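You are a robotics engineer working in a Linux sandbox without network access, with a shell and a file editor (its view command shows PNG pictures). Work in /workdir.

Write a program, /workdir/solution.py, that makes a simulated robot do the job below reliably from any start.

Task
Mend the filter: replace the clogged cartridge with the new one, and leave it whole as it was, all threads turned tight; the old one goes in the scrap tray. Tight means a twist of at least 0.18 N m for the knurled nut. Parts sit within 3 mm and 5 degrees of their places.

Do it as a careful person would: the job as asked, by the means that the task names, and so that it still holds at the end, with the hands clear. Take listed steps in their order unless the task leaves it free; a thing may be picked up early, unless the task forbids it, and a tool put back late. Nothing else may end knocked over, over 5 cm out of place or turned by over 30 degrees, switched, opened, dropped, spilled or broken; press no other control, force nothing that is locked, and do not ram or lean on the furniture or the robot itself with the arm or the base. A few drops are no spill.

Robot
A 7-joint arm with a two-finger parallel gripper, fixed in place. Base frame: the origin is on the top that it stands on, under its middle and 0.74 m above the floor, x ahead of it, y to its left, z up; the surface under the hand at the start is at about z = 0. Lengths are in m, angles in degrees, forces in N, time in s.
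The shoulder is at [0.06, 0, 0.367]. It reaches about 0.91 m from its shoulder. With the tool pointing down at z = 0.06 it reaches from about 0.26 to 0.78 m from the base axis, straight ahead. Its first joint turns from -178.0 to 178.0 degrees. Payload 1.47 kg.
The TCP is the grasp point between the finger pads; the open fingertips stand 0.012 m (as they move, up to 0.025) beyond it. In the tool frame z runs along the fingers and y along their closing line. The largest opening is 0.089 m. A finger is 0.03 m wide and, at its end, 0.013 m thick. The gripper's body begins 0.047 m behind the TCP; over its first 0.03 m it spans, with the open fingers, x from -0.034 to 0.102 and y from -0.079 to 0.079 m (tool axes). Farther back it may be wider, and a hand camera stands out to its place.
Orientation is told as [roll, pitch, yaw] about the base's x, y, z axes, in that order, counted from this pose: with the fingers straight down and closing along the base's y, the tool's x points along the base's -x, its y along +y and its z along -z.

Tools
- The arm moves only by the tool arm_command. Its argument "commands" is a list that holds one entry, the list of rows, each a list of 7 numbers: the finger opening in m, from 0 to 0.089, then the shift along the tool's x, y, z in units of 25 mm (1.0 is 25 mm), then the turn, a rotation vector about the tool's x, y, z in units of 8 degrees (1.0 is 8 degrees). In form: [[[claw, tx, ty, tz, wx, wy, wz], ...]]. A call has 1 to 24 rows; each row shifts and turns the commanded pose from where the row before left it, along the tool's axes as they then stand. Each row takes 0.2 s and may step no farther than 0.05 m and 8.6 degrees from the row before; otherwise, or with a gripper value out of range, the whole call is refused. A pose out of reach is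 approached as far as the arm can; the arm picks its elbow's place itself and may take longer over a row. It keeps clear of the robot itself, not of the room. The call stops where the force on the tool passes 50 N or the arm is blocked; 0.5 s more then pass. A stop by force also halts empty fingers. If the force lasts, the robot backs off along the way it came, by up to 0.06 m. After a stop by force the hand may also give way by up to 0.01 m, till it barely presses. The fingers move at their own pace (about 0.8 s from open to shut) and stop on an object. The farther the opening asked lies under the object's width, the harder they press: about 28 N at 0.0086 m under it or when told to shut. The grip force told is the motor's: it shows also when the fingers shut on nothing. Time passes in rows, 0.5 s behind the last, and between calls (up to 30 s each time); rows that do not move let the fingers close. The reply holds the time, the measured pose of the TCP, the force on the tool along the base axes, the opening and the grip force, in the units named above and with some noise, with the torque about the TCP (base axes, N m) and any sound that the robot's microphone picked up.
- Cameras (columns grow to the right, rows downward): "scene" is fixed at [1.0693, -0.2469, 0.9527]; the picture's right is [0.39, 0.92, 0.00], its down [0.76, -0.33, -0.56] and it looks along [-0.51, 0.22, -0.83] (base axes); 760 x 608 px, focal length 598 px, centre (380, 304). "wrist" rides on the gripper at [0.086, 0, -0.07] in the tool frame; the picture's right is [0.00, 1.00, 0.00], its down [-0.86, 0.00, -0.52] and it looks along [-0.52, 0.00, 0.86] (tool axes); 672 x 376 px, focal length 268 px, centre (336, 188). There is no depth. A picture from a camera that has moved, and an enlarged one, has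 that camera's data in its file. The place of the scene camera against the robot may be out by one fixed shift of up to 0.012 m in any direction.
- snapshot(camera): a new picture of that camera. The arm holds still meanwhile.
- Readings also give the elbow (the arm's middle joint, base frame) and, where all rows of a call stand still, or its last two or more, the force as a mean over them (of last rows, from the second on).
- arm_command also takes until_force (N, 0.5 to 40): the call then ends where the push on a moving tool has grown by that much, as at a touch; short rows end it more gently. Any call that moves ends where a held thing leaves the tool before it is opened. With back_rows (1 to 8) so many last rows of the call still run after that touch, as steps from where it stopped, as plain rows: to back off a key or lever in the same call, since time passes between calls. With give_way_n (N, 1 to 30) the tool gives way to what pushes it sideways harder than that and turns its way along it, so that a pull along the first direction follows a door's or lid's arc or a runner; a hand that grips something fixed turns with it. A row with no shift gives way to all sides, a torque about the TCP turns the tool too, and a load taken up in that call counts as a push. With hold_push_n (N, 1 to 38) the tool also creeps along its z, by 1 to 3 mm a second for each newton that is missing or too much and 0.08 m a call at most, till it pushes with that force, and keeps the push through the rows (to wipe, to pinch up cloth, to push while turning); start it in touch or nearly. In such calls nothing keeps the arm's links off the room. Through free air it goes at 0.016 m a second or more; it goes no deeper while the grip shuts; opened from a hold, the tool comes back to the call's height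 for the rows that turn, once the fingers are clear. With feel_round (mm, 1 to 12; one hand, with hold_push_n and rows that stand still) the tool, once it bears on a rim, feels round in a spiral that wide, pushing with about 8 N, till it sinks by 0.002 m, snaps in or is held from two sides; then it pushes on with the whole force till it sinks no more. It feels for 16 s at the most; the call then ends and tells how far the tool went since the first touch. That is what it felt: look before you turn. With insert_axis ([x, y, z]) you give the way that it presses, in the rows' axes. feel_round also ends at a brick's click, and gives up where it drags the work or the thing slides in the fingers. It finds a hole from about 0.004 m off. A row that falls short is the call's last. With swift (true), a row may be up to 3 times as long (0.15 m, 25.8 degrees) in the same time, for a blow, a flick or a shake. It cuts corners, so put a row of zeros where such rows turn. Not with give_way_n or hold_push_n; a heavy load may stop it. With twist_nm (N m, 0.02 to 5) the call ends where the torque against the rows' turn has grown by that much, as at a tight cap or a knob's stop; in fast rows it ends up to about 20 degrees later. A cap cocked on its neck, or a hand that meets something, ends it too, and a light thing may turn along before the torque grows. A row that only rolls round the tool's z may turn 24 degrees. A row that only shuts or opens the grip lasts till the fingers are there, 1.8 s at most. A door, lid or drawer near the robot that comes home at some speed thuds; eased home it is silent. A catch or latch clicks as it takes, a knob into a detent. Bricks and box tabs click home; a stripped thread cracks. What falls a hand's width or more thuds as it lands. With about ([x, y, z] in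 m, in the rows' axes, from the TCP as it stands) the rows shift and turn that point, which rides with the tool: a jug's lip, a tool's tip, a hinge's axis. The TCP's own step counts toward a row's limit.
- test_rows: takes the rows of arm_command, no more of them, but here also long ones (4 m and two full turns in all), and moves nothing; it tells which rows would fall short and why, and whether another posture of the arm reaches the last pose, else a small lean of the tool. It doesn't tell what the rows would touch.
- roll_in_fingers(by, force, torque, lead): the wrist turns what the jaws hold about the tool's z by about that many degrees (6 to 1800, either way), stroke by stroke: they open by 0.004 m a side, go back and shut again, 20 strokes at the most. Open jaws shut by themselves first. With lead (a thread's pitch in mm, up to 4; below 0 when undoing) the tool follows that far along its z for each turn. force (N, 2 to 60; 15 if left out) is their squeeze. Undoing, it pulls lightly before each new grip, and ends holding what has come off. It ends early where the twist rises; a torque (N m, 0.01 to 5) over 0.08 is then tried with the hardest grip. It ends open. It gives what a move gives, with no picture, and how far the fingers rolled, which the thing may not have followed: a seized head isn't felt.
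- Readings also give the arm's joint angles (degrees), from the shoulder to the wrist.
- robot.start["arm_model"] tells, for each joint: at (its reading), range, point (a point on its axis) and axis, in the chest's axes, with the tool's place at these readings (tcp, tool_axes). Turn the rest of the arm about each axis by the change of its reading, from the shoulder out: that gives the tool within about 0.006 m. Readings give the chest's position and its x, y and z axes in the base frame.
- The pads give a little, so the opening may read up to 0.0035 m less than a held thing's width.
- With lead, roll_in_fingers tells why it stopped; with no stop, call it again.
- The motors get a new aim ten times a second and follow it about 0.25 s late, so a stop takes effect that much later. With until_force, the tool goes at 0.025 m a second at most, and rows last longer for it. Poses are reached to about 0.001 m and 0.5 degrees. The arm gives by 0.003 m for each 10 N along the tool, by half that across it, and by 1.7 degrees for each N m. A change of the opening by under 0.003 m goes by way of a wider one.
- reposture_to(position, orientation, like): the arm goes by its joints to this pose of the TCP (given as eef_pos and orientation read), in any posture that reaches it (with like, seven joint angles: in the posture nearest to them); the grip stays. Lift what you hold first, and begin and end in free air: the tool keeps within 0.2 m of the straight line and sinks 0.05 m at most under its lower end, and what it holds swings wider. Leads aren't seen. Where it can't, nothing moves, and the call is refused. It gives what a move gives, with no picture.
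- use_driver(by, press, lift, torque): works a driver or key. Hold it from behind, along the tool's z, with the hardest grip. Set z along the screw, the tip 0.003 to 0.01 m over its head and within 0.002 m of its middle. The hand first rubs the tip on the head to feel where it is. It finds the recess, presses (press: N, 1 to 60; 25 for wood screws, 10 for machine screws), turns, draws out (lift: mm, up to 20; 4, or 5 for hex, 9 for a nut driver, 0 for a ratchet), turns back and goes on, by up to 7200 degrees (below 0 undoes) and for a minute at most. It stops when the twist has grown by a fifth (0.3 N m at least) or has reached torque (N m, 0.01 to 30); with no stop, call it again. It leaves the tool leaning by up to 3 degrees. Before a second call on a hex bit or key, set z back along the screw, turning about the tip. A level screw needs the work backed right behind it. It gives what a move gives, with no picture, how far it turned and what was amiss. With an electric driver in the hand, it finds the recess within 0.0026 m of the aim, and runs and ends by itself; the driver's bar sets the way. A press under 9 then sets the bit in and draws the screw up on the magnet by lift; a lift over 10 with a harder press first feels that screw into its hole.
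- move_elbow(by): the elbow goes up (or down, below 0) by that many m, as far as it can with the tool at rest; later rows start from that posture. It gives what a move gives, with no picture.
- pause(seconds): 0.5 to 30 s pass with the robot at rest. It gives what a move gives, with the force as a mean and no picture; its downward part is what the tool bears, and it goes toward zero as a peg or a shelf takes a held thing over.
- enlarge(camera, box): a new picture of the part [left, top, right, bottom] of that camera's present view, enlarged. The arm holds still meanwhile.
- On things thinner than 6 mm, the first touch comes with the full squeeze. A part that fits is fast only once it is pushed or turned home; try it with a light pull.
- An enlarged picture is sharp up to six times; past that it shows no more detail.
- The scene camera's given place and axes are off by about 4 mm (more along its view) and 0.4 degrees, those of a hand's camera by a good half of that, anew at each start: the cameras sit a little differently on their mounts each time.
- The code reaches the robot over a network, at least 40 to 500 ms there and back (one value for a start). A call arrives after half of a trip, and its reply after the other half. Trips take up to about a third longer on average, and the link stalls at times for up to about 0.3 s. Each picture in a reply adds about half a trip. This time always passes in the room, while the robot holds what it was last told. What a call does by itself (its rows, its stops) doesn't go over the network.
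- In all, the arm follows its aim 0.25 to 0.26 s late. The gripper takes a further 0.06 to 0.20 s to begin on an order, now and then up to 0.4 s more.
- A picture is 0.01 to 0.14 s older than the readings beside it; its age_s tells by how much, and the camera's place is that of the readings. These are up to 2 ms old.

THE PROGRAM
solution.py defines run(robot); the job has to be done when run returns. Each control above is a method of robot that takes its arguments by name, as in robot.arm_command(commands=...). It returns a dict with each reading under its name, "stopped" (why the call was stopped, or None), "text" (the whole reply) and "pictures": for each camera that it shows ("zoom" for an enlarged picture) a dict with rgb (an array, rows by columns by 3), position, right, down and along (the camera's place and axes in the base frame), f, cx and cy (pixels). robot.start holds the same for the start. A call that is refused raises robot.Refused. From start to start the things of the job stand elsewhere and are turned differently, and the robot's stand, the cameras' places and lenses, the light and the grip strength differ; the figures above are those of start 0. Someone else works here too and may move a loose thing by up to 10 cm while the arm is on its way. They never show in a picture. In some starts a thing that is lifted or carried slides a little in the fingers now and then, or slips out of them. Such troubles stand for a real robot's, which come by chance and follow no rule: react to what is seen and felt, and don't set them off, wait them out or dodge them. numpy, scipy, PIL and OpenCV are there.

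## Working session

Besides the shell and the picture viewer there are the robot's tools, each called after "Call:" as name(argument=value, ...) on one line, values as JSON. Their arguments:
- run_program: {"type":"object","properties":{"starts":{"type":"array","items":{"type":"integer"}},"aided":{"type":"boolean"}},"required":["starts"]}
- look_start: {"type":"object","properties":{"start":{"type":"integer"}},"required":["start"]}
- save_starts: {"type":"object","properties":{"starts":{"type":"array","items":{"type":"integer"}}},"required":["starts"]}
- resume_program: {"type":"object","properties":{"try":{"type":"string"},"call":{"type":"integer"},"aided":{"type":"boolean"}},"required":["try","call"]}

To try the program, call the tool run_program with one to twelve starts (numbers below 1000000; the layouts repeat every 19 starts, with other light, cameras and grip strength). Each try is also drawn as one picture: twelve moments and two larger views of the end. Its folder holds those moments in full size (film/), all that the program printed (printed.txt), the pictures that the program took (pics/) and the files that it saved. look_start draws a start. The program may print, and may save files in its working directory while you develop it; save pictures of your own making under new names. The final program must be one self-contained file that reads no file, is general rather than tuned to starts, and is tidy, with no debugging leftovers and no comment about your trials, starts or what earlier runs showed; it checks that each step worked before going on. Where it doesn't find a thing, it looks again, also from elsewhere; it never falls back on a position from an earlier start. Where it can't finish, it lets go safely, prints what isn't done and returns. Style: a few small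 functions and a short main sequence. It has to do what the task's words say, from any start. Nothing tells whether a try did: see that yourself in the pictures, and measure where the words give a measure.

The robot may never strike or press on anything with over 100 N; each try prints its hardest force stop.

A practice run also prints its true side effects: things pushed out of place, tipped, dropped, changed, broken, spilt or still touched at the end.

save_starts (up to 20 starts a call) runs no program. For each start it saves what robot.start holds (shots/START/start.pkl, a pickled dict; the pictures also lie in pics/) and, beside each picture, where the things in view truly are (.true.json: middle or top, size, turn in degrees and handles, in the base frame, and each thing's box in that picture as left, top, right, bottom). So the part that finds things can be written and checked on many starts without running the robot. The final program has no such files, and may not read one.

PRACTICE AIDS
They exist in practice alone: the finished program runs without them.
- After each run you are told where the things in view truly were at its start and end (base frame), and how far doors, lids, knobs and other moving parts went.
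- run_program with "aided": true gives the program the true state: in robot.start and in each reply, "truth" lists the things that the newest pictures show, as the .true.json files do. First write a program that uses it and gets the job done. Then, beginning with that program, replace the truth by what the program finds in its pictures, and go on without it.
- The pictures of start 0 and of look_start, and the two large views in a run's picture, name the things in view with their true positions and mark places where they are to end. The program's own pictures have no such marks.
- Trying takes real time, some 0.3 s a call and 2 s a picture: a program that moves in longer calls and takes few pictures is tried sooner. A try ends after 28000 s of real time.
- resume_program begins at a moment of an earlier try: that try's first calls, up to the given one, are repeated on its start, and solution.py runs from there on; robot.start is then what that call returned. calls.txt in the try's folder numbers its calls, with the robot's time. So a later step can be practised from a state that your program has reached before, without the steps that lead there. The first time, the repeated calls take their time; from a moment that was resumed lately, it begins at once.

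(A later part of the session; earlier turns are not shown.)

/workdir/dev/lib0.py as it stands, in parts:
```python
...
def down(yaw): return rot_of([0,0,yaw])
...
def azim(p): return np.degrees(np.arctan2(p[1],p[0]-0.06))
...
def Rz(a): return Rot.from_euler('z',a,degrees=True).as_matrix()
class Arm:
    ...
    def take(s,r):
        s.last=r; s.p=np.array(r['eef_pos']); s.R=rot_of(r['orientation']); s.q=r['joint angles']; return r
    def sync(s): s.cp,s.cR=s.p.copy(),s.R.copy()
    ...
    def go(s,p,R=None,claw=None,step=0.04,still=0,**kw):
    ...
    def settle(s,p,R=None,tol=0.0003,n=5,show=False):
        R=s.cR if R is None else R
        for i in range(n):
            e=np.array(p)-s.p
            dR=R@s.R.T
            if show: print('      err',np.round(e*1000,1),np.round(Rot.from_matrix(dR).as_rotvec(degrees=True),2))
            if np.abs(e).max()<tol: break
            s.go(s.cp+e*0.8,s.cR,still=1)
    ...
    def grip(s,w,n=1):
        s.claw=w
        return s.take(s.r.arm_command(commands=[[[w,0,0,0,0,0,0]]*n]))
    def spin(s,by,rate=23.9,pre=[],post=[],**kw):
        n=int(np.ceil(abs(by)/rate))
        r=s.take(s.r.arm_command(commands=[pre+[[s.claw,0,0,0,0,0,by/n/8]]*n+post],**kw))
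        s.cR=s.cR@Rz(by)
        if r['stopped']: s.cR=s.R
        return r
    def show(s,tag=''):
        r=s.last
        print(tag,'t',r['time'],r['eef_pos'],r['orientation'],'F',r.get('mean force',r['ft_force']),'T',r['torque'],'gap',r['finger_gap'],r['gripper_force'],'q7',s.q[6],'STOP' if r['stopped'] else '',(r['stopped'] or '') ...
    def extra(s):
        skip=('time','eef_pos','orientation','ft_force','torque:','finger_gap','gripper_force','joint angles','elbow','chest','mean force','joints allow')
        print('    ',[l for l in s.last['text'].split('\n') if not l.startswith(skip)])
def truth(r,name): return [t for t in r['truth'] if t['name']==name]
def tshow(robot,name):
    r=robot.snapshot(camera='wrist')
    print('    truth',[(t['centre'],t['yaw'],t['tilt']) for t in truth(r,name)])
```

```bash
cd /workdir; ls; ls dev runs; cat dev/lib0.py; cat dev/v0.py; cat dev/pio.py dev/mont.py
```

```text
dev
pics
runs
shots
solution.py
start0
dev:
lib0.py
mont.py
pio.py
v0.py

runs:
002_start0
003_start0
004_start0
005_start0
006_start0
007_start0
008_start0
009_start0
010_start0
011_start0
011_start14
011_start9
012_start9
013_start0
013_start1
013_start12
013_start13
013_start14
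013_start15
013_start16
013_start17
013_start2
013_start3
013_start4
013_start5
import numpy as np, pickle
from scipy.spatial.transform import Rotation as Rot
DOWN=np.diag([-1.,1.,-1.])
def rot_of(o): return Rot.from_euler('xyz',o,degrees=True).as_matrix()@DOWN
def ori_of(R): return Rot.from_matrix(R@DOWN).as_euler('xyz',degrees=True)
def down(yaw): return rot_of([0,0,yaw])
def wrap(a): return (a+180)%360-180
def azim(p): return np.degrees(np.arctan2(p[1],p[0]-0.06))
def yaw_of(R): return np.degrees(np.arctan2(-R[0,1],R[1,1]))
def Rz(a): return Rot.from_euler('z',a,degrees=True).as_matrix()
class Arm:
    def __init__(s,robot):
        s.r=robot; s.take(robot.start); s.sync(); s.claw=min(0.089,s.last['finger_gap'])
    def take(s,r):
        s.last=r; s.p=np.array(r['eef_pos']); s.R=rot_of(r['orientation']); s.q=r['joint angles']; return r
    def sync(s): s.cp,s.cR=s.p.copy(),s.R.copy()
    def path(s,p,R,step):
        turn=wrap(yaw_of(R)-yaw_of(s.cR))
        end=s.q[6]+s.q[4]*np.cos(np.radians(s.q[5]))*0+wrap(azim(p)-azim(s.cp))-turn
        if abs(turn)>20:
            mid=wrap(azim(p)+180-yaw_of(R))
            turn+=360*round((end-mid)/360)
        rest=Rot.from_matrix((Rz(turn)@s.cR).T@R).as_rotvec()
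        n=max(1,int(np.ceil(max(np.linalg.norm(p-s.cp)/step,(abs(turn)+np.degrees(np.linalg.norm(rest)))/8.4))))
        return [(s.cp+(p-s.cp)*i/n,Rz(turn*i/n)@s.cR@Rot.from_rotvec(rest*i/n).as_matrix()) for i in range(n+1)]
    def go(s,p,R=None,claw=None,step=0.04,still=0,**kw):
        p=np.array(p,float); R=s.cR if R is None else R
        if claw is not None: s.claw=claw
        P=s.path(p,R,step)
        rows=[[s.claw,*(R0.T@(p1-p0)/0.025).tolist(),*(Rot.from_matrix(R0.T@R1).as_rotvec(degrees=True)/8).tolist()] for (p0,R0),(p1,R1) in zip(P,P[1:])]+[[s.claw,0,0,0,0,0,0]]*still
        for i in range(0,len(rows),24):
            r=s.take(s.r.arm_command(commands=[rows[i:i+24]],**kw))
            if r['stopped']: break
        s.cp,s.cR=p,R
        if r['stopped']: s.sync()
        if np.linalg.norm(s.p-s.cp)>0.006: print('SHORT',p,r['text']); raise SystemExit
        return r
    def settle(s,p,R=None,tol=0.0003,n=5,show=False):
        R=s.cR if R is None else R
        for i in range(n):
            e=np.array(p)-s.p
            dR=R@s.R.T
            if show: print('      err',np.round(e*1000,1),np.round(Rot.from_matrix(dR).as_rotvec(degrees=True),2))
            if np.abs(e).max()<tol: break
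            s.go(s.cp+e*0.8,s.cR,still=1)
    def repose(s,p,R,like=None):
        kw={} if like is None else dict(like=like)
        r=s.take(s.r.reposture_to(position=[float(v) for v in p],orientation=[float(v) for v in ori_of(R)],**kw))
        s.cp,s.cR=np.array(p,float),R
    def grip(s,w,n=1):
        s.claw=w
        return s.take(s.r.arm_command(commands=[[[w,0,0,0,0,0,0]]*n]))
    def spin(s,by,rate=23.9,pre=[],post=[],**kw):
        n=int(np.ceil(abs(by)/rate))
        r=s.take(s.r.arm_command(commands=[pre+[[s.claw,0,0,0,0,0,by/n/8]]*n+post],**kw))
        s.cR=s.cR@Rz(by)
        if r['stopped']: s.cR=s.R
        return r
    def show(s,tag=''):
        r=s.last
        print(tag,'t',r['time'],r['eef_pos'],r['orientation'],'F',r.get('mean force',r['ft_force']),'T',r['torque'],'gap',r['finger_gap'],r['gripper_force'],'q7',s.q[6],'STOP' if r['stopped'] else '',(r['stopped'] or '')[:60])
    def extra(s):
        skip=('time','eef_pos','orientation','ft_force','torque:','finger_gap','gripper_force','joint angles','elbow','chest','mean force','joints allow')
        print('    ',[l for l in s.last['text'].split('\n') if not l.startswith(skip)])
def truth(r,name): return [t for t in r['truth'] if t['name']==name]
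def tshow(robot,name):
    r=robot.snapshot(camera='wrist')
    print('    truth',[(t['centre'],t['yaw'],t['tilt']) for t in truth(r,name)])
import numpy as np, cv2
from scipy.ndimage import map_coordinates
from scipy.optimize import least_squares
from scipy.spatial.transform import Rotation as Rot
UP=np.array([0,0,1.])
class View:
    def __init__(s,pic,white=None,fix=np.zeros(6)):
        rgb=pic['rgb'].astype('f4')
        if white is None:
            L=rgb.sum(2); pale=(L>np.percentile(L,55))&(rgb.max(2)<250)
            white=3*np.median(rgb[pale]/L[pale,None],0)
        s.white=white; s.rgb=rgb/white
        s.f=pic['f']; s.c=np.array([pic['cx'],pic['cy']])
        s.told=np.array(pic['position']),Rot.from_matrix(np.array([pic['right'],pic['down'],pic['along']]).T).as_matrix()
        s.correct(fix)
    def correct(s,fix):
        p,R=s.told; s.p=p+R@fix[:3]; s.R=R@Rot.from_rotvec(fix[3:]).as_matrix(); return s
    def project(s,P):
        d=(P-s.p)@s.R
        return s.c-0.5+s.f*d[...,:2]/np.maximum(d[...,2:],1e-3)
    def at(s,uv,z):
        d=s.R@np.append((np.array(uv)+0.5-s.c)/s.f,1); return s.p+d*(z-s.p[2])/d[2]
def ring(r,z,n=72,centre=(0,0)):
    a=(np.arange(n)+.5)*2*np.pi/n; out=np.stack([np.cos(a),np.sin(a),0*a],1)
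    return out*r+[*centre,z],out
def align(view,img,P,N,sign,pose,spread,reaches,extra=None):
    T=np.cross(UP,N); p0,R0=pose
    def place(x,Q): return p0+x[:3]+Q@(Rot.from_rotvec(x[3:6]).as_matrix()@R0).T
    x=np.zeros(6); scale=view.f/np.linalg.norm(p0-view.p)
    for reach in reaches:
        uv=view.project(place(x,P)); t=view.project(place(x,P+T*1e-4))-uv; o=view.project(place(x,P+N*1e-4))-uv
        n=np.stack([t[:,1],-t[:,0]],1); n/=np.linalg.norm(n,axis=1)[:,None]; n*=np.sign((n*o).sum(1))[:,None]
        s=np.linspace(-1,1,41)*reach*scale
        sm=cv2.GaussianBlur(img,(0,0),max(1,reach*scale/12))
        pts=uv[:,None]+n[:,None]*s[:,None]
        prof=map_coordinates(sm,[pts[...,1],pts[...,0]],order=1,cval=np.nan)
        g=np.nan_to_num(np.gradient(prof,axis=1)); g=np.where(sign[:,None]==0,abs(g),g*sign[:,None])
        k=np.argmax(g[:,1:-1],1)+1; i=np.arange(len(k)); a,b,c=g[i,k-1],g[i,k],g[i,k+1]
        ok=(b>a)&(b>c)&(b>0.1*np.percentile(b,75))
        off=s[k]+(s[1]-s[0])*.5*(a-c)/np.minimum(a-2*b+c,-1e-9)
        goal=uv+n*off[:,None]
        def miss(x): return ((view.project(place(x,P))-goal)*n).sum(1)/scale
        sig=reach/6
        x=least_squares(lambda x:np.concatenate([np.arcsinh(miss(x)[ok]/sig),x/spread]),x,x_scale=spread).x
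    m=miss(x)
    return (p0+x[:3],Rot.from_rotvec(x[3:]).as_matrix()@R0),m,ok,goal,view.project(place(x,P))
import json,pickle,numpy as np,glob,os
from PIL import Image
def load(f):
    f=f.replace('.png','').replace('.json','')
    d=json.load(open(f+'.json'))
    d={k:(np.array(v) if isinstance(v,list) else v) for k,v in d.items()}
    d['rgb']=np.array(Image.open(f+'.png').convert('RGB')); return d
def shot(s):
    st=pickle.load(open(f'/workdir/shots/{s}/start.pkl','rb'))
    T={}
    for th in json.load(open(f'/workdir/shots/{s}/pics/000_scene.true.json'))['things']: T.setdefault(th['name'],[]).append(th)
    return st,T
def proj(p,P):
    d=np.array(P)-p['position']; z=d@p['along']
    return np.stack([p['cx']+p['f']*(d@p['right'])/z,p['cy']+p['f']*(d@p['down'])/z],-1)
import sys,glob
from PIL import Image,ImageDraw
def mont(files,out,cols=3,scale=1.0):
    ims=[Image.open(f).convert('RGB') for f in files]
    w,h=int(max(i.width for i in ims)*scale),int(max(i.height for i in ims)*scale)
    M=Image.new('RGB',(w*cols,h*((len(ims)+cols-1)//cols)))
    for k,(f,i) in enumerate(zip(files,ims)):
        i=i.resize((int(i.width*scale),int(i.height*scale)),Image.LANCZOS); ImageDraw.Draw(i).text((3,3),f.replace('runs/','').replace('pics/',''),fill=(255,255,0))
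        M.paste(i,(w*(k%cols),h*(k//cols)))
    M.save(out)
if __name__=='__main__': mont(sys.argv[3:],'/tmp/o.png',int(sys.argv[1]),float(sys.argv[2]))
```

```bash
cd /workdir; cat solution.py | sed -n '/^def run/,$p'; ls runs/013_start0 runs/013_start0/pics; cat shots/0/pics/*scene.true.json
```

```text
def run(robot):
    a=Arm(robot)
    h=truth(robot.start,'filter hood')[0]; c=np.array(h['centre'][:2]); fy=h['yaw']
    W=lambda x,y: c+Rz(fy)[:2,:2]@[x,y]
    cart=np.array(truth(robot.start,'new cartridge')[0]['centre'][:2])
    a.go([*a.p[:2],0.42])
    nat=azim(c)+180
    for dy,z,lean in [(0,.36,0),(80,.36,0),(80,.2,0),(0,.22,0),(0,.22,25),(-80,.2,0),(-80,.36,0)]:
        a.go([*c,z],down(nat+dy)@Rot.from_euler('y',lean,degrees=True).as_matrix(),still=3)
        if z<.3: shot(a,'nut',[*W(.064,0),.138],.022); p=shot(a,'nut',[*W(-.064,0),.138],.022); shot(a,'hood',[*c,.125],.06)
        else: p=shot(a,'survey')
    r=np.hypot(cart[0]-.06,cart[1]); q=np.array([.06,0])+(cart-[.06,0])*np.clip(r,.27,.68)/r
    a.go([*q,.3],down(azim(q)+180)); a.go([*q,.2],still=3); shot(a,'cartwide'); shot(a,'cart',[*cart,.05],.05)
    pickle.dump((LOG,robot.start['truth']),open('log.pkl','wb'))
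runs/013_start0:
calls.txt
film
film.png
log.pkl
pics
printed.txt
solution.py

runs/013_start0/pics:
000_scene.json
000_scene.png
000_wrist.json
000_wrist.png
005_wrist.json
005_wrist.png
008_wrist.json
008_wrist.png
010_zoom.json
010_zoom.png
011_zoom.json
011_zoom.png
012_zoom.json
012_zoom.png
015_zoom.json
015_zoom.png
016_zoom.json
016_zoom.png
017_zoom.json
017_zoom.png
019_zoom.json
019_zoom.png
020_zoom.json
020_zoom.png
021_zoom.json
021_zoom.png
024_zoom.json
024_zoom.png
025_zoom.json
025_zoom.png
026_zoom.json
026_zoom.png
029_wrist.json
029_wrist.png
033_wrist.json
033_wrist.png
034_zoom.json
034_zoom.png
{"time_s": 0.0, "things": [{"name": "new cartridge", "centre": [0.699, -0.058, 0.035], "size": [0.05, 0.05, 0.07], "yaw": -28.0, "tilt": 0, "foot_top_z": [0.0, 0.07], "box": [382, 383, 413, 429]}, {"name": "filter hood", "centre": [0.55, 0.02, 0.09], "size": [0.156, 0.077, 0.119], "yaw": 0.0, "tilt": 0, "foot_top_z": [0.03, 0.149], "box": [378, 262, 431, 341]}, {"name": "knurled nut", "centre": [0.486, 0.02, 0.133], "size": [0.028, 0.028, 0.016], "yaw": 0.0, "tilt": 0, "foot_top_z": [0.125, 0.141], "box": [380, 254, 396, 270]}, {"name": "knurled nut", "centre": [0.614, 0.02, 0.133], "size": [0.028, 0.028, 0.016], "yaw": 0.0, "tilt": 0, "foot_top_z": [0.125, 0.141], "box": [412, 310, 429, 327]}, {"name": "clogged cartridge", "centre": [0.55, 0.02, 0.065], "size": [0.05, 0.05, 0.07], "yaw": 0.0, "tilt": 0, "foot_top_z": [0.03, 0.1], "box": [388, 312, 413, 335]}, {"name": "scrap tray", "top": [0.847, -0.001, 0.004], "size": [0.144, 0.114], "yaw": 14.0}, {"name": "leaflet", "centre": [0.237, 0.383, 0.133], "size": [0.42, 0.193, 0.265], "yaw": 13.0, "tilt": 0, "foot_top_z": [0.0, 0.265], "box": [403, 35, 614, 246]}]}
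```

View /workdir/start0/pics/000_scene.png

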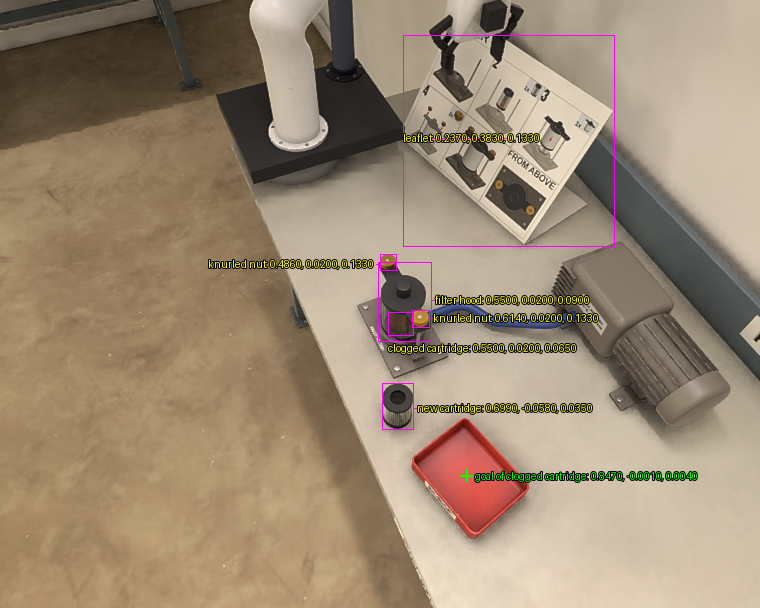

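```bash
cd /workdir; python3 dev/mont.py 4 0.62 $(ls runs/013_start1/pics/*.png | grep -v 000_)
```

```text
(no output)
```

View /tmp/o.png

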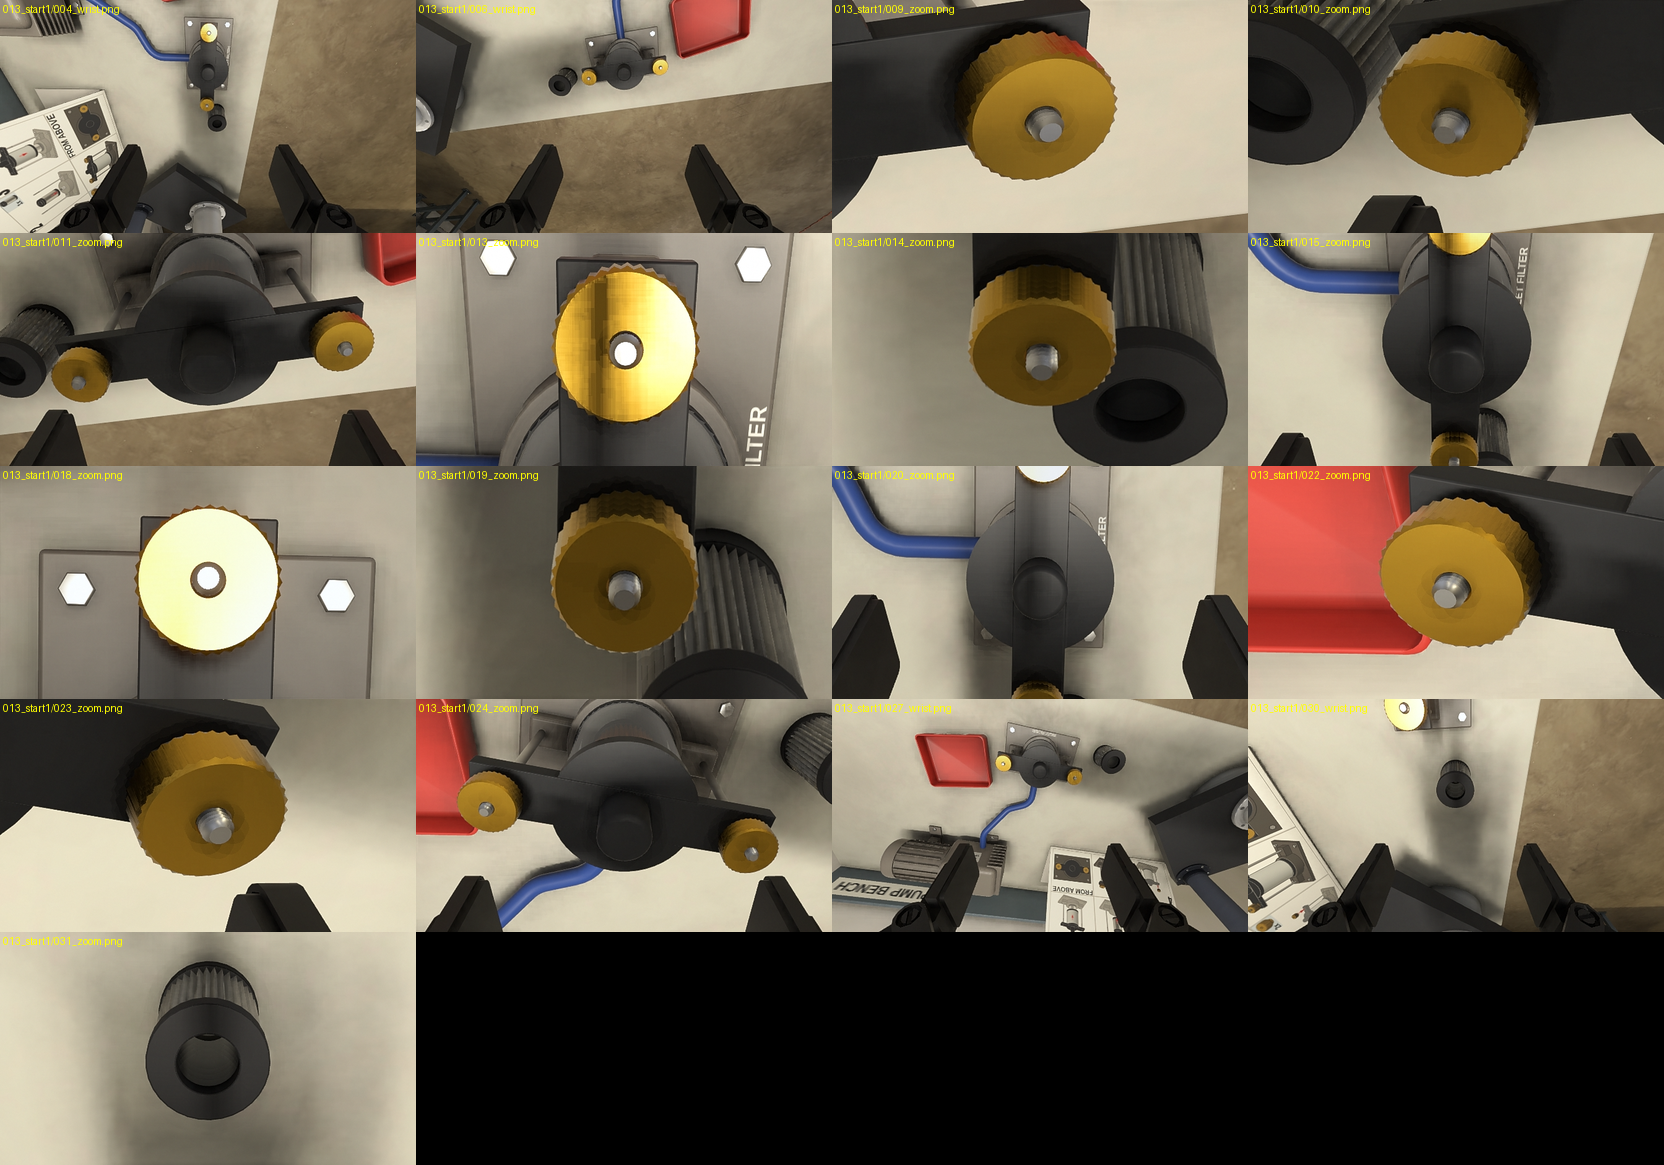

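```bash
cd /workdir; sed -n '/^def tshow/,$p' runs/011_start9/solution.py; cat runs/011_start9/printed.txt | head -80
```

```text
def tshow(robot,name):
    r=robot.snapshot(camera='wrist')
    print('    truth',[(t['centre'],t['yaw'],t['tilt']) for t in truth(r,name)])
def die(m): print('DIE',m); raise SystemExit
def zoom(a,P,half):
    p=a.r.snapshot(camera='wrist')['pictures']['wrist']
    d=np.array(P)-p['position']; z=d@p['along']; u=p['cx']+p['f']*(d@p['right'])/z; v=p['cy']+p['f']*(d@p['down'])/z; h=p['f']*half/z
    a.r.enlarge(camera='wrist',box=[float(max(0,u-h)),float(max(0,v-h)),float(min(672,u+h)),float(min(376,v+h))])
def undo(a,xy):
    R=down(azim(xy)+180-70)
    a.go([*xy,0.19],R,claw=0.04)
    a.go([*xy,0.153],step=0.01,until_force=8); a.settle([*xy,0.153],tol=0.0006,n=2); a.show('at nut')
    for i in range(6):
        a.take(a.r.roll_in_fingers(by=-1800,force=25,lead=-1.0)); a.sync(); a.show('roll'); a.extra(); tshow(a.r,'knurled nut'); print(a.q)
        if a.last['finger_gap']<0.03: break
        a.claw=0.04
        a.go([*xy,a.p[2]],R,still=1); a.show('align')
    else: die('not off')
    a.claw=0.0
    a.go(a.p+[0,0,0.03],step=0.005,until_force=10); a.show('lift'); tshow(a.r,'knurled nut')
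    if a.last['stopped']: die('lift')
def park(a,xy):
    a.go([*xy,a.cp[2]],down(azim(xy)+180)); a.show('carry')
    if a.last['stopped']: die('carry')
    a.go([*xy,0.045])
    a.go([*xy,0.02],step=0.002,until_force=3); a.show('touch')
    a.grip(0.05)
    a.go([*xy,0.07]); tshow(a.r,'knurled nut'); zoom(a,[*xy,0.016],0.025)
    a.go([*xy,0.2])
def run(robot):
    a=Arm(robot)
    h=truth(robot.start,'filter hood')[0]; c=np.array(h['centre'][:2]); fy=h['yaw']
    W=lambda x,y: c+Rz(fy)[:2,:2]@[x,y]
    cart=np.array(truth(robot.start,'new cartridge')[0]['centre'][:2])
    spots=[W(-.15,-.07),W(-.16,0),W(-.13,.13)] if cart[0]>.69 and cart[1]<0 else [W(.13,.11),W(.18,.11),W(-.09,.13)]
    a.go([*a.p[:2],0.42])
    nat=azim(c)+180
    a.go([*c,0.36],down(nat)); a.show('rep'); print(a.q); robot.snapshot(camera='wrist')
    for dy,z in [(90,.36),(90,.2),(30,.2),(-30,.2),(-90,.2),(-90,.36),(0,.25)]:
        a.go([*c,z],down(nat+dy),still=1); robot.snapshot(camera='wrist')
        if z<.3: zoom(a,[*W(.064,0),.141],.022); zoom(a,[*W(-.064,0),.141],.022)
    print(a.q)
    studs=[W(-.064,0),W(.064,0)]
    for s,p in zip(studs,spots):
        undo(a,s); park(a,p)
    Rh=down(fy+90)
    a.go([*c,0.2],Rh,claw=0.045,still=1); zoom(a,[*c,.14],.085)
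    a.go([*c,0.154],step=0.01,still=1); a.show('knob')
    a.grip(0.0); a.show('grip')
    zoom(a,[*c,.125],.085)
    a.go([*c,0.19],step=0.005,until_force=15); a.show('lift')
    if a.last['stopped']: die('hood')
    a.take(robot.pause(seconds=2)); a.show('weigh')
    tshow(robot,'filter hood')
    a.go([*c,0.29],step=0.02); a.show('lift');tshow(robot,'filter hood');zoom(a,[*c,.26],.085)
    p=spots[2]
    a.go([*p,0.29]); a.go([*p,0.14]); a.go([*p,0.11],step=0.002,until_force=4); a.show('touch')
    a.grip(0.05); a.go([*p,0.2]); tshow(robot,'filter hood')
    a.go([*c,0.2],claw=0.075,still=1); zoom(a,[*c,.11],.085)
    for s in studs: zoom(a,[*s,.14],.012)
    a.go([*c,0.2],down(fy+180*round((nat-fy)/180)),still=1); robot.snapshot(camera='wrist')
    a.go([*c,0.105],step=0.02,until_force=5); a.show('cart')
    if a.last['stopped']: die('cart')
    a.grip(0.0); a.show('grip'); robot.snapshot(camera='wrist')
    a.go([*c,0.13],step=0.002,until_force=25); a.show('lift')
    a.take(robot.pause(seconds=2)); a.show('weigh')
    a.go([*c,0.24]); tshow(robot,'clogged cartridge')
    a.go([*W(0,-.08),0.24],down(fy+90)); robot.snapshot(camera='wrist'); zoom(a,[*c,.03],.05)
rep t 5.7 [0.5497, 0.1796, 0.3594] [0.1, -0.2, -160.1] F [0.9, 0.1, 0.6] T [0.04, 0.0, 0.0] gap 0.0888 0.1 q7 -3.1  
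[44.7, 10.0, -26.7, 100.5, 4.6, 70.7, -3.1]
[59.9, 19.8, -43.5, 111.1, 16.4, 55.7, -11.6]
at nut t 42.0 [0.6145, 0.1801, 0.1533] [0.0, 0.0, 128.1] F [0.8, 0.3, 0.0] T [-0.03, 0.01, 0.0] gap 0.0395 0.0 q7 46.9  
roll t 107.8 [0.614, 0.1805, 0.156] [-0.8, -0.4, 28.1] F [0.14, -0.03, 0.0] T [0.01, 0.0, 0.02] gap 0.0416 0.0 q7 -170.8  
     ['fingers rolled: -980.0', 'strokes: 6']
    truth [([0.614, 0.18, 0.136], 79.0, 0), ([0.486, 0.18, 0.133], -180.0, 0)]
[-12.5, 39.5, 36.5, 99.5, -30.2, 50.6, -170.8]
align t 116.4 [0.6139, 0.1812, 0.156] [0.1, -0.2, 128.2] F [0.8, -0.7, -0.8] T [0.0, 0.0, -0.02] gap 0.04 0.0 q7 64.3  
roll t 182.4 [0.6135, 0.18, 0.1585] [0.2, -0.2, 27.7] F [-0.06, -0.2, -0.01] T [0.0, -0.05, 0.02] gap 0.0414 0.0 q7 -169.8  
     ['fingers rolled: -980.0', 'strokes: 6']
    truth [([0.614, 0.18, 0.138], -19.0, 0), ([0.486, 0.18, 0.133], -180.0, 0)]
[-15.6, 40.9, 40.2, 98.9, -32.0, 52.1, -169.8]
align t 190.8 [0.6134, 0.1803, 0.1586] [-0.1, -0.3, 127.9] F [-0.3, -0.3, 0.0] T [0.01, 0.02, 0.0] gap 0.0404 0.1 q7 65.7  
roll t 225.5 [0.6131, 0.18, 0.1645] [0.0, -0.1, 28.1] F [-0.1, -0.9, -0.5] T [0.0, 0.02, 0.01] gap 0.0275 27.8 q7 -170.1 STOP it has come off its thread and is still held
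     ['fingers rolled: -500.0', 'strokes: 5', 'stopped: it has come off its thread and is still held']
    truth [([0.614, 0.18, 0.144], 81.0, 0), ([0.486, 0.18, 0.133], -180.0, 0)]
[-16.1, 40.4, 41.0, 98.9, -32.1, 53.0, -170.1]
lift t 227.9 [0.614, 0.1801, 0.1952] [0.0, -0.1, 28.2] F [0.7, 0.3, -1.4] T [0.01, 0.0, -0.02] gap 0.0275 27.9 q7 -171.4  
    truth [([0.614, 0.18, 0.175], 80.0, 0), ([0.486, 0.18, 0.133], -180.0, 0)]
carry t 233.8 [0.4204, 0.0689, 0.1937] [-0.1, 0.0, -168.6] F [-0.1, -0.9, -1.0] T [-0.02, 0.02, -0.01] gap 0.0275 28.4 q7 -4.4  
touch t 238.4 [0.4207, 0.069, 0.0283] [-0.1, 0.0, -168.6] F [-1.0, -0.1, 0.6] T [0.0, -0.03, 0.0] gap 0.0275 28.2 q7 21.5 STOP stopped in row 11: the force on the tool changed by as much 
    truth [([0.42, 0.069, 0.008], -116.0, 0), ([0.486, 0.18, 0.133], -180.0, 0)]
at nut t 249.4 [0.4863, 0.1796, 0.153] [0.0, -0.1, 132.7] F [-0.5, 0.0, -1.0] T [-0.03, 0.04, -0.01] gap 0.0399 0.2 q7 80.9  
roll t 315.4 [0.4855, 0.18, 0.1558] [-0.1, -0.7, 42.3] F [0.14, 0.01, 0.01] T [-0.02, 0.01, 0.0] gap 0.0418 0.0 q7 -173.1  
     ['fingers rolled: -990.0', 'strokes: 6']
    truth [([0.42, 0.069, 0.008], -116.0, 0), ([0.486, 0.18, 0.136], 88.0, 0)]
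[-35.7, 28.0, 59.1, 128.6, -37.0, 41.7, -173.1]
align t 324.1 [0.4854, 0.1802, 0.1557] [0.0, -0.2, 133.2] F [1.0, -0.5, 0.6] T [0.05, 0.01, 0.0] gap 0.0395 0.1 q7 74.1  
roll t 390.3 [0.4861, 0.1805, 0.1586] [-0.5, 0.2, 43.4] F [0.03, 0.05, 0.04] T [0.0, -0.01, 0.01] gap 0.0412 0.2 q7 -175.3  
     ['fingers rolled: -990.0', 'strokes: 6']
    truth [([0.42, 0.069, 0.008], -116.0, 0), ([0.486, 0.18, 0.139], -2.0, 0)]
[-33.3, 26.6, 57.2, 128.0, -34.8, 42.4, -175.3]
align t 399.1 [0.4872, 0.1804, 0.1588] [-0.2, 0.0, 132.8] F [-0.5, 0.1, -0.6] T [0.0, 0.0, -0.01] gap 0.0396 0.1 q7 74.2  
roll t 409.2 [0.4854, 0.18, 0.1644] [-0.1, -0.1, 42.9] F [-0.1, -0.4, -1.1] T [0.05, 0.0, 0.01] gap 0.0269 27.7 q7 -172.6 STOP it has come off its thread and is still held
     ['fingers rolled: -270.0', 'strokes: 2', 'stopped: it has come off its thread and is still held']
    truth [([0.42, 0.069, 0.008], -116.0, 0), ([0.486, 0.18, 0.144], -92.0, 0)]
[-38.9, 29.3, 63.1, 127.8, -38.3, 44.7, -172.6]
lift t 411.5 [0.4857, 0.1801, 0.1953] [-0.1, -0.1, 42.9] F [-0.5, 0.2, -0.7] T [-0.02, 0.02, 0.02] gap 0.0269 28.0 q7 -169.4  
    truth [([0.42, 0.069, 0.008], -116.0, 0), ([0.486, 0.18, 0.175], -92.0, 0)]
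carry t 418.8 [0.3704, 0.0705, 0.1953] [-0.2, 0.2, -167.2] F [0.0, -0.6, -1.0] T [0.01, -0.01, 0.03] gap 0.0269 27.8 q7 17.6  
touch t 423.7 [0.3706, 0.0704, 0.0282] [0.0, -0.1, -167.1] F [-1.1, -0.6, 1.9] T [0.0, 0.02, 0.0] gap 0.0269 28.0 q7 -52.4 STOP stopped in row 11: the force on the tool changed by as much 
    truth [([0.42, 0.069, 0.008], -116.0, 0), ([0.37, 0.07, 0.008], 58.0, 0)]
knob t 435.8 [0.5496, 0.1787, 0.1552] [0.2, -0.2, -90.1] F [0.1, -0.2, -0.5] T [0.01, 0.01, -0.01] gap 0.0456 0.0 q7 -41.6  
grip t 437.2 [0.5497, 0.1787, 0.1553] [0.2, -0.2, -90.1] F [-0.08, -0.08, 0.24] T [0.0, 0.0, 0.01] gap 0.0256 27.6 q7 -41.7  
lift t 440.4 [0.55, 0.1792, 0.1903] [0.2, -0.2, -90.1] F [0.4, 0.5, -1.8] T [-0.02, -0.03, -0.03] gap 0.0256 28.0 q7 -44.1  
weigh t 443.1 [0.5499, 0.1792, 0.1899] [0.2, -0.2, -90.1] F [0.02, -0.03, -1.86] T [0.0, -0.01, -0.01] gap 0.0256 27.4 q7 -44.1  
    truth [([0.55, 0.181, 0.124], -180.0, 0)]
lift t 445.3 [0.5488, 0.1784, 0.2915] [0.0, 0.2, -90.1] F [0.2, -0.1, -1.8] T [0.02, 0.02, -0.02] gap 0.0256 28.3 q7 -50.7  
    truth [([0.549, 0.181, 0.226], -180.0, 0)]
touch t 453.0 [0.6389, 0.0499, 0.1254] [0.2, 0.0, -90.2] F [0.1, -0.6, -1.4] T [0.02, 0.03, 0.01] gap 0.0256 27.7 q7 -57.4 STOP stopped in row 11: the force on the tool changed by as much 
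    truth [([0.639, 0.052, 0.06], 180.0, 0)]
cart t 468.5 [0.55, 0.181, 0.1059] [0.0, -0.2, 180.0] F [0.6, 0.3, 0.3] T [0.0, 0.01, -0.03] gap 0.0748 0.1 q7 42.6  
grip t 470.6 [0.5499, 0.1808, 0.1062] [0.0, -0.2, 180.0] F [0.06, 0.17, 0.17] T [-0.03, -0.03, 0.04] gap 0.0501 27.7 q7 42.6  
lift t 474.4 [0.5505, 0.1792, 0.1302] [0.0, -0.2, 180.0] F [-0.1, 0.8, -0.3] T [-0.01, 0.0, 0.0] gap 0.0501 28.1 q7 40.7  
weigh t 477.1 [0.5505, 0.1792, 0.1299] [0.0, -0.2, 179.9] F [-0.2, -0.06, -0.39] T [0.0, 0.0, 0.02] gap 0.0501 27.4 q7 40.7  
    truth [([0.549, 0.179, 0.2], -180.0, 0)]
```

```bash
cd /workdir; cat dev/lib0.py > solution.py; cat >> solution.py <<'EOF'
def die(m): print('DIE',m); raise SystemExit
def zoom(a,P,half):
    p=a.r.snapshot(camera='wrist')['pictures']['wrist']
    d=np.array(P)-p['position']; z=d@p['along']; u=p['cx']+p['f']*(d@p['right'])/z; v=p['cy']+p['f']*(d@p['down'])/z; h=p['f']*half/z
    a.r.enlarge(camera='wrist',box=[float(max(0,u-h)),float(max(0,v-h)),float(min(672,u+h)),float(min(376,v+h))])
def undo(a,xy):
    R=down(azim(xy)+180-70)
    a.go([*xy,0.19],R,claw=0.04)
    a.go([*xy,0.153],step=0.01,until_force=8); a.settle([*xy,0.153],tol=0.0006,n=2)
    for i in range(6):
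        a.take(a.r.roll_in_fingers(by=-1800,force=25,lead=-1.0)); a.sync()
        if a.last['finger_gap']<0.03: break
        a.claw=0.04
        a.go([*xy,a.p[2]],R,still=1)
    else: die('not off')
    a.claw=0.0; a.show('off'); tshow(a.r,'knurled nut')
    a.go(a.p+[0,0,0.02],step=0.005,until_force=10)
    if a.last['stopped']: die('lift')
def run(robot):
    a=Arm(robot)
    h=truth(robot.start,'filter hood')[0]; c=np.array(h['centre'][:2]); fy=h['yaw']
    W=lambda x,y: c+Rz(fy)[:2,:2]@[x,y]
    k=int(round(c[0]*1000+c[1]*1000))//10%4
    a.go([*a.p[:2],0.42]); nat=azim(c)+180
    a.go([*c,0.3],down(nat))
    s=W(.064,0)
    undo(a,s)
    R=down(nat+70)
    a.go([*s,0.18],R,still=1); a.settle([*s,0.18]); tshow(robot,'knurled nut'); zoom(a,[*s,.155],.03)
    for d in [0,.001,.002,.003,-.001,-.002]:
        q=s+Rz(nat)[:2,:2]@[0,d]
        a.go([*q,0.178]); a.settle([*q,0.178])
        a.go([*q,0.150],step=0.001,until_force=3,still=0); a.show('touch %g'%d); print('   off',np.round((a.p[:2]-s)*1000,1)); tshow(robot,'knurled nut')
        a.go([*a.p[:2],0.178],step=.005)
    d=[0,.001,.0015,.0025][k]; print('final',d)
    q=s+Rz(nat)[:2,:2]@[0,d]
    a.go([*q,0.178]); a.settle([*q,0.178])
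    a.go([*q,0.150],step=0.001,until_force=3,still=0); a.show('touch %g'%d); tshow(robot,'knurled nut')
    a.take(robot.arm_command(commands=[[[0,0,0,0,0,0,0]]*5],hold_push_n=5,feel_round=3)); a.sync(); a.show('feel'); a.extra(); print('   off',np.round((a.p[:2]-s)*1000,1)); tshow(robot,'knurled nut'); zoom(a,[*s,.14],.03)
    for i in range(5):
        a.take(a.r.roll_in_fingers(by=1800,force=25,lead=1.0,torque=0.3)); a.sync(); a.show('roll'); a.extra(); tshow(a.r,'knurled nut'); print(a.q)
        if a.last['stopped']: break
        a.claw=0.04
        a.go([*s,a.p[2]],R,still=1)
    a.claw=.04
    a.go([*s,a.p[2]],down(nat+40),still=1); a.grip(0); a.show('grip')
    for t in (.1,.2,.3):
        a.spin(20,rate=1,twist_nm=t); a.show('twist %g'%t); a.extra(); a.take(robot.pause(seconds=1)); a.show('   held');tshow(a.r,'knurled nut')
    a.grip(.05); a.sync()
    a.go([*s,0.22]); zoom(a,[*s,.14],.03)
EOF
```

```text
(no output)
```

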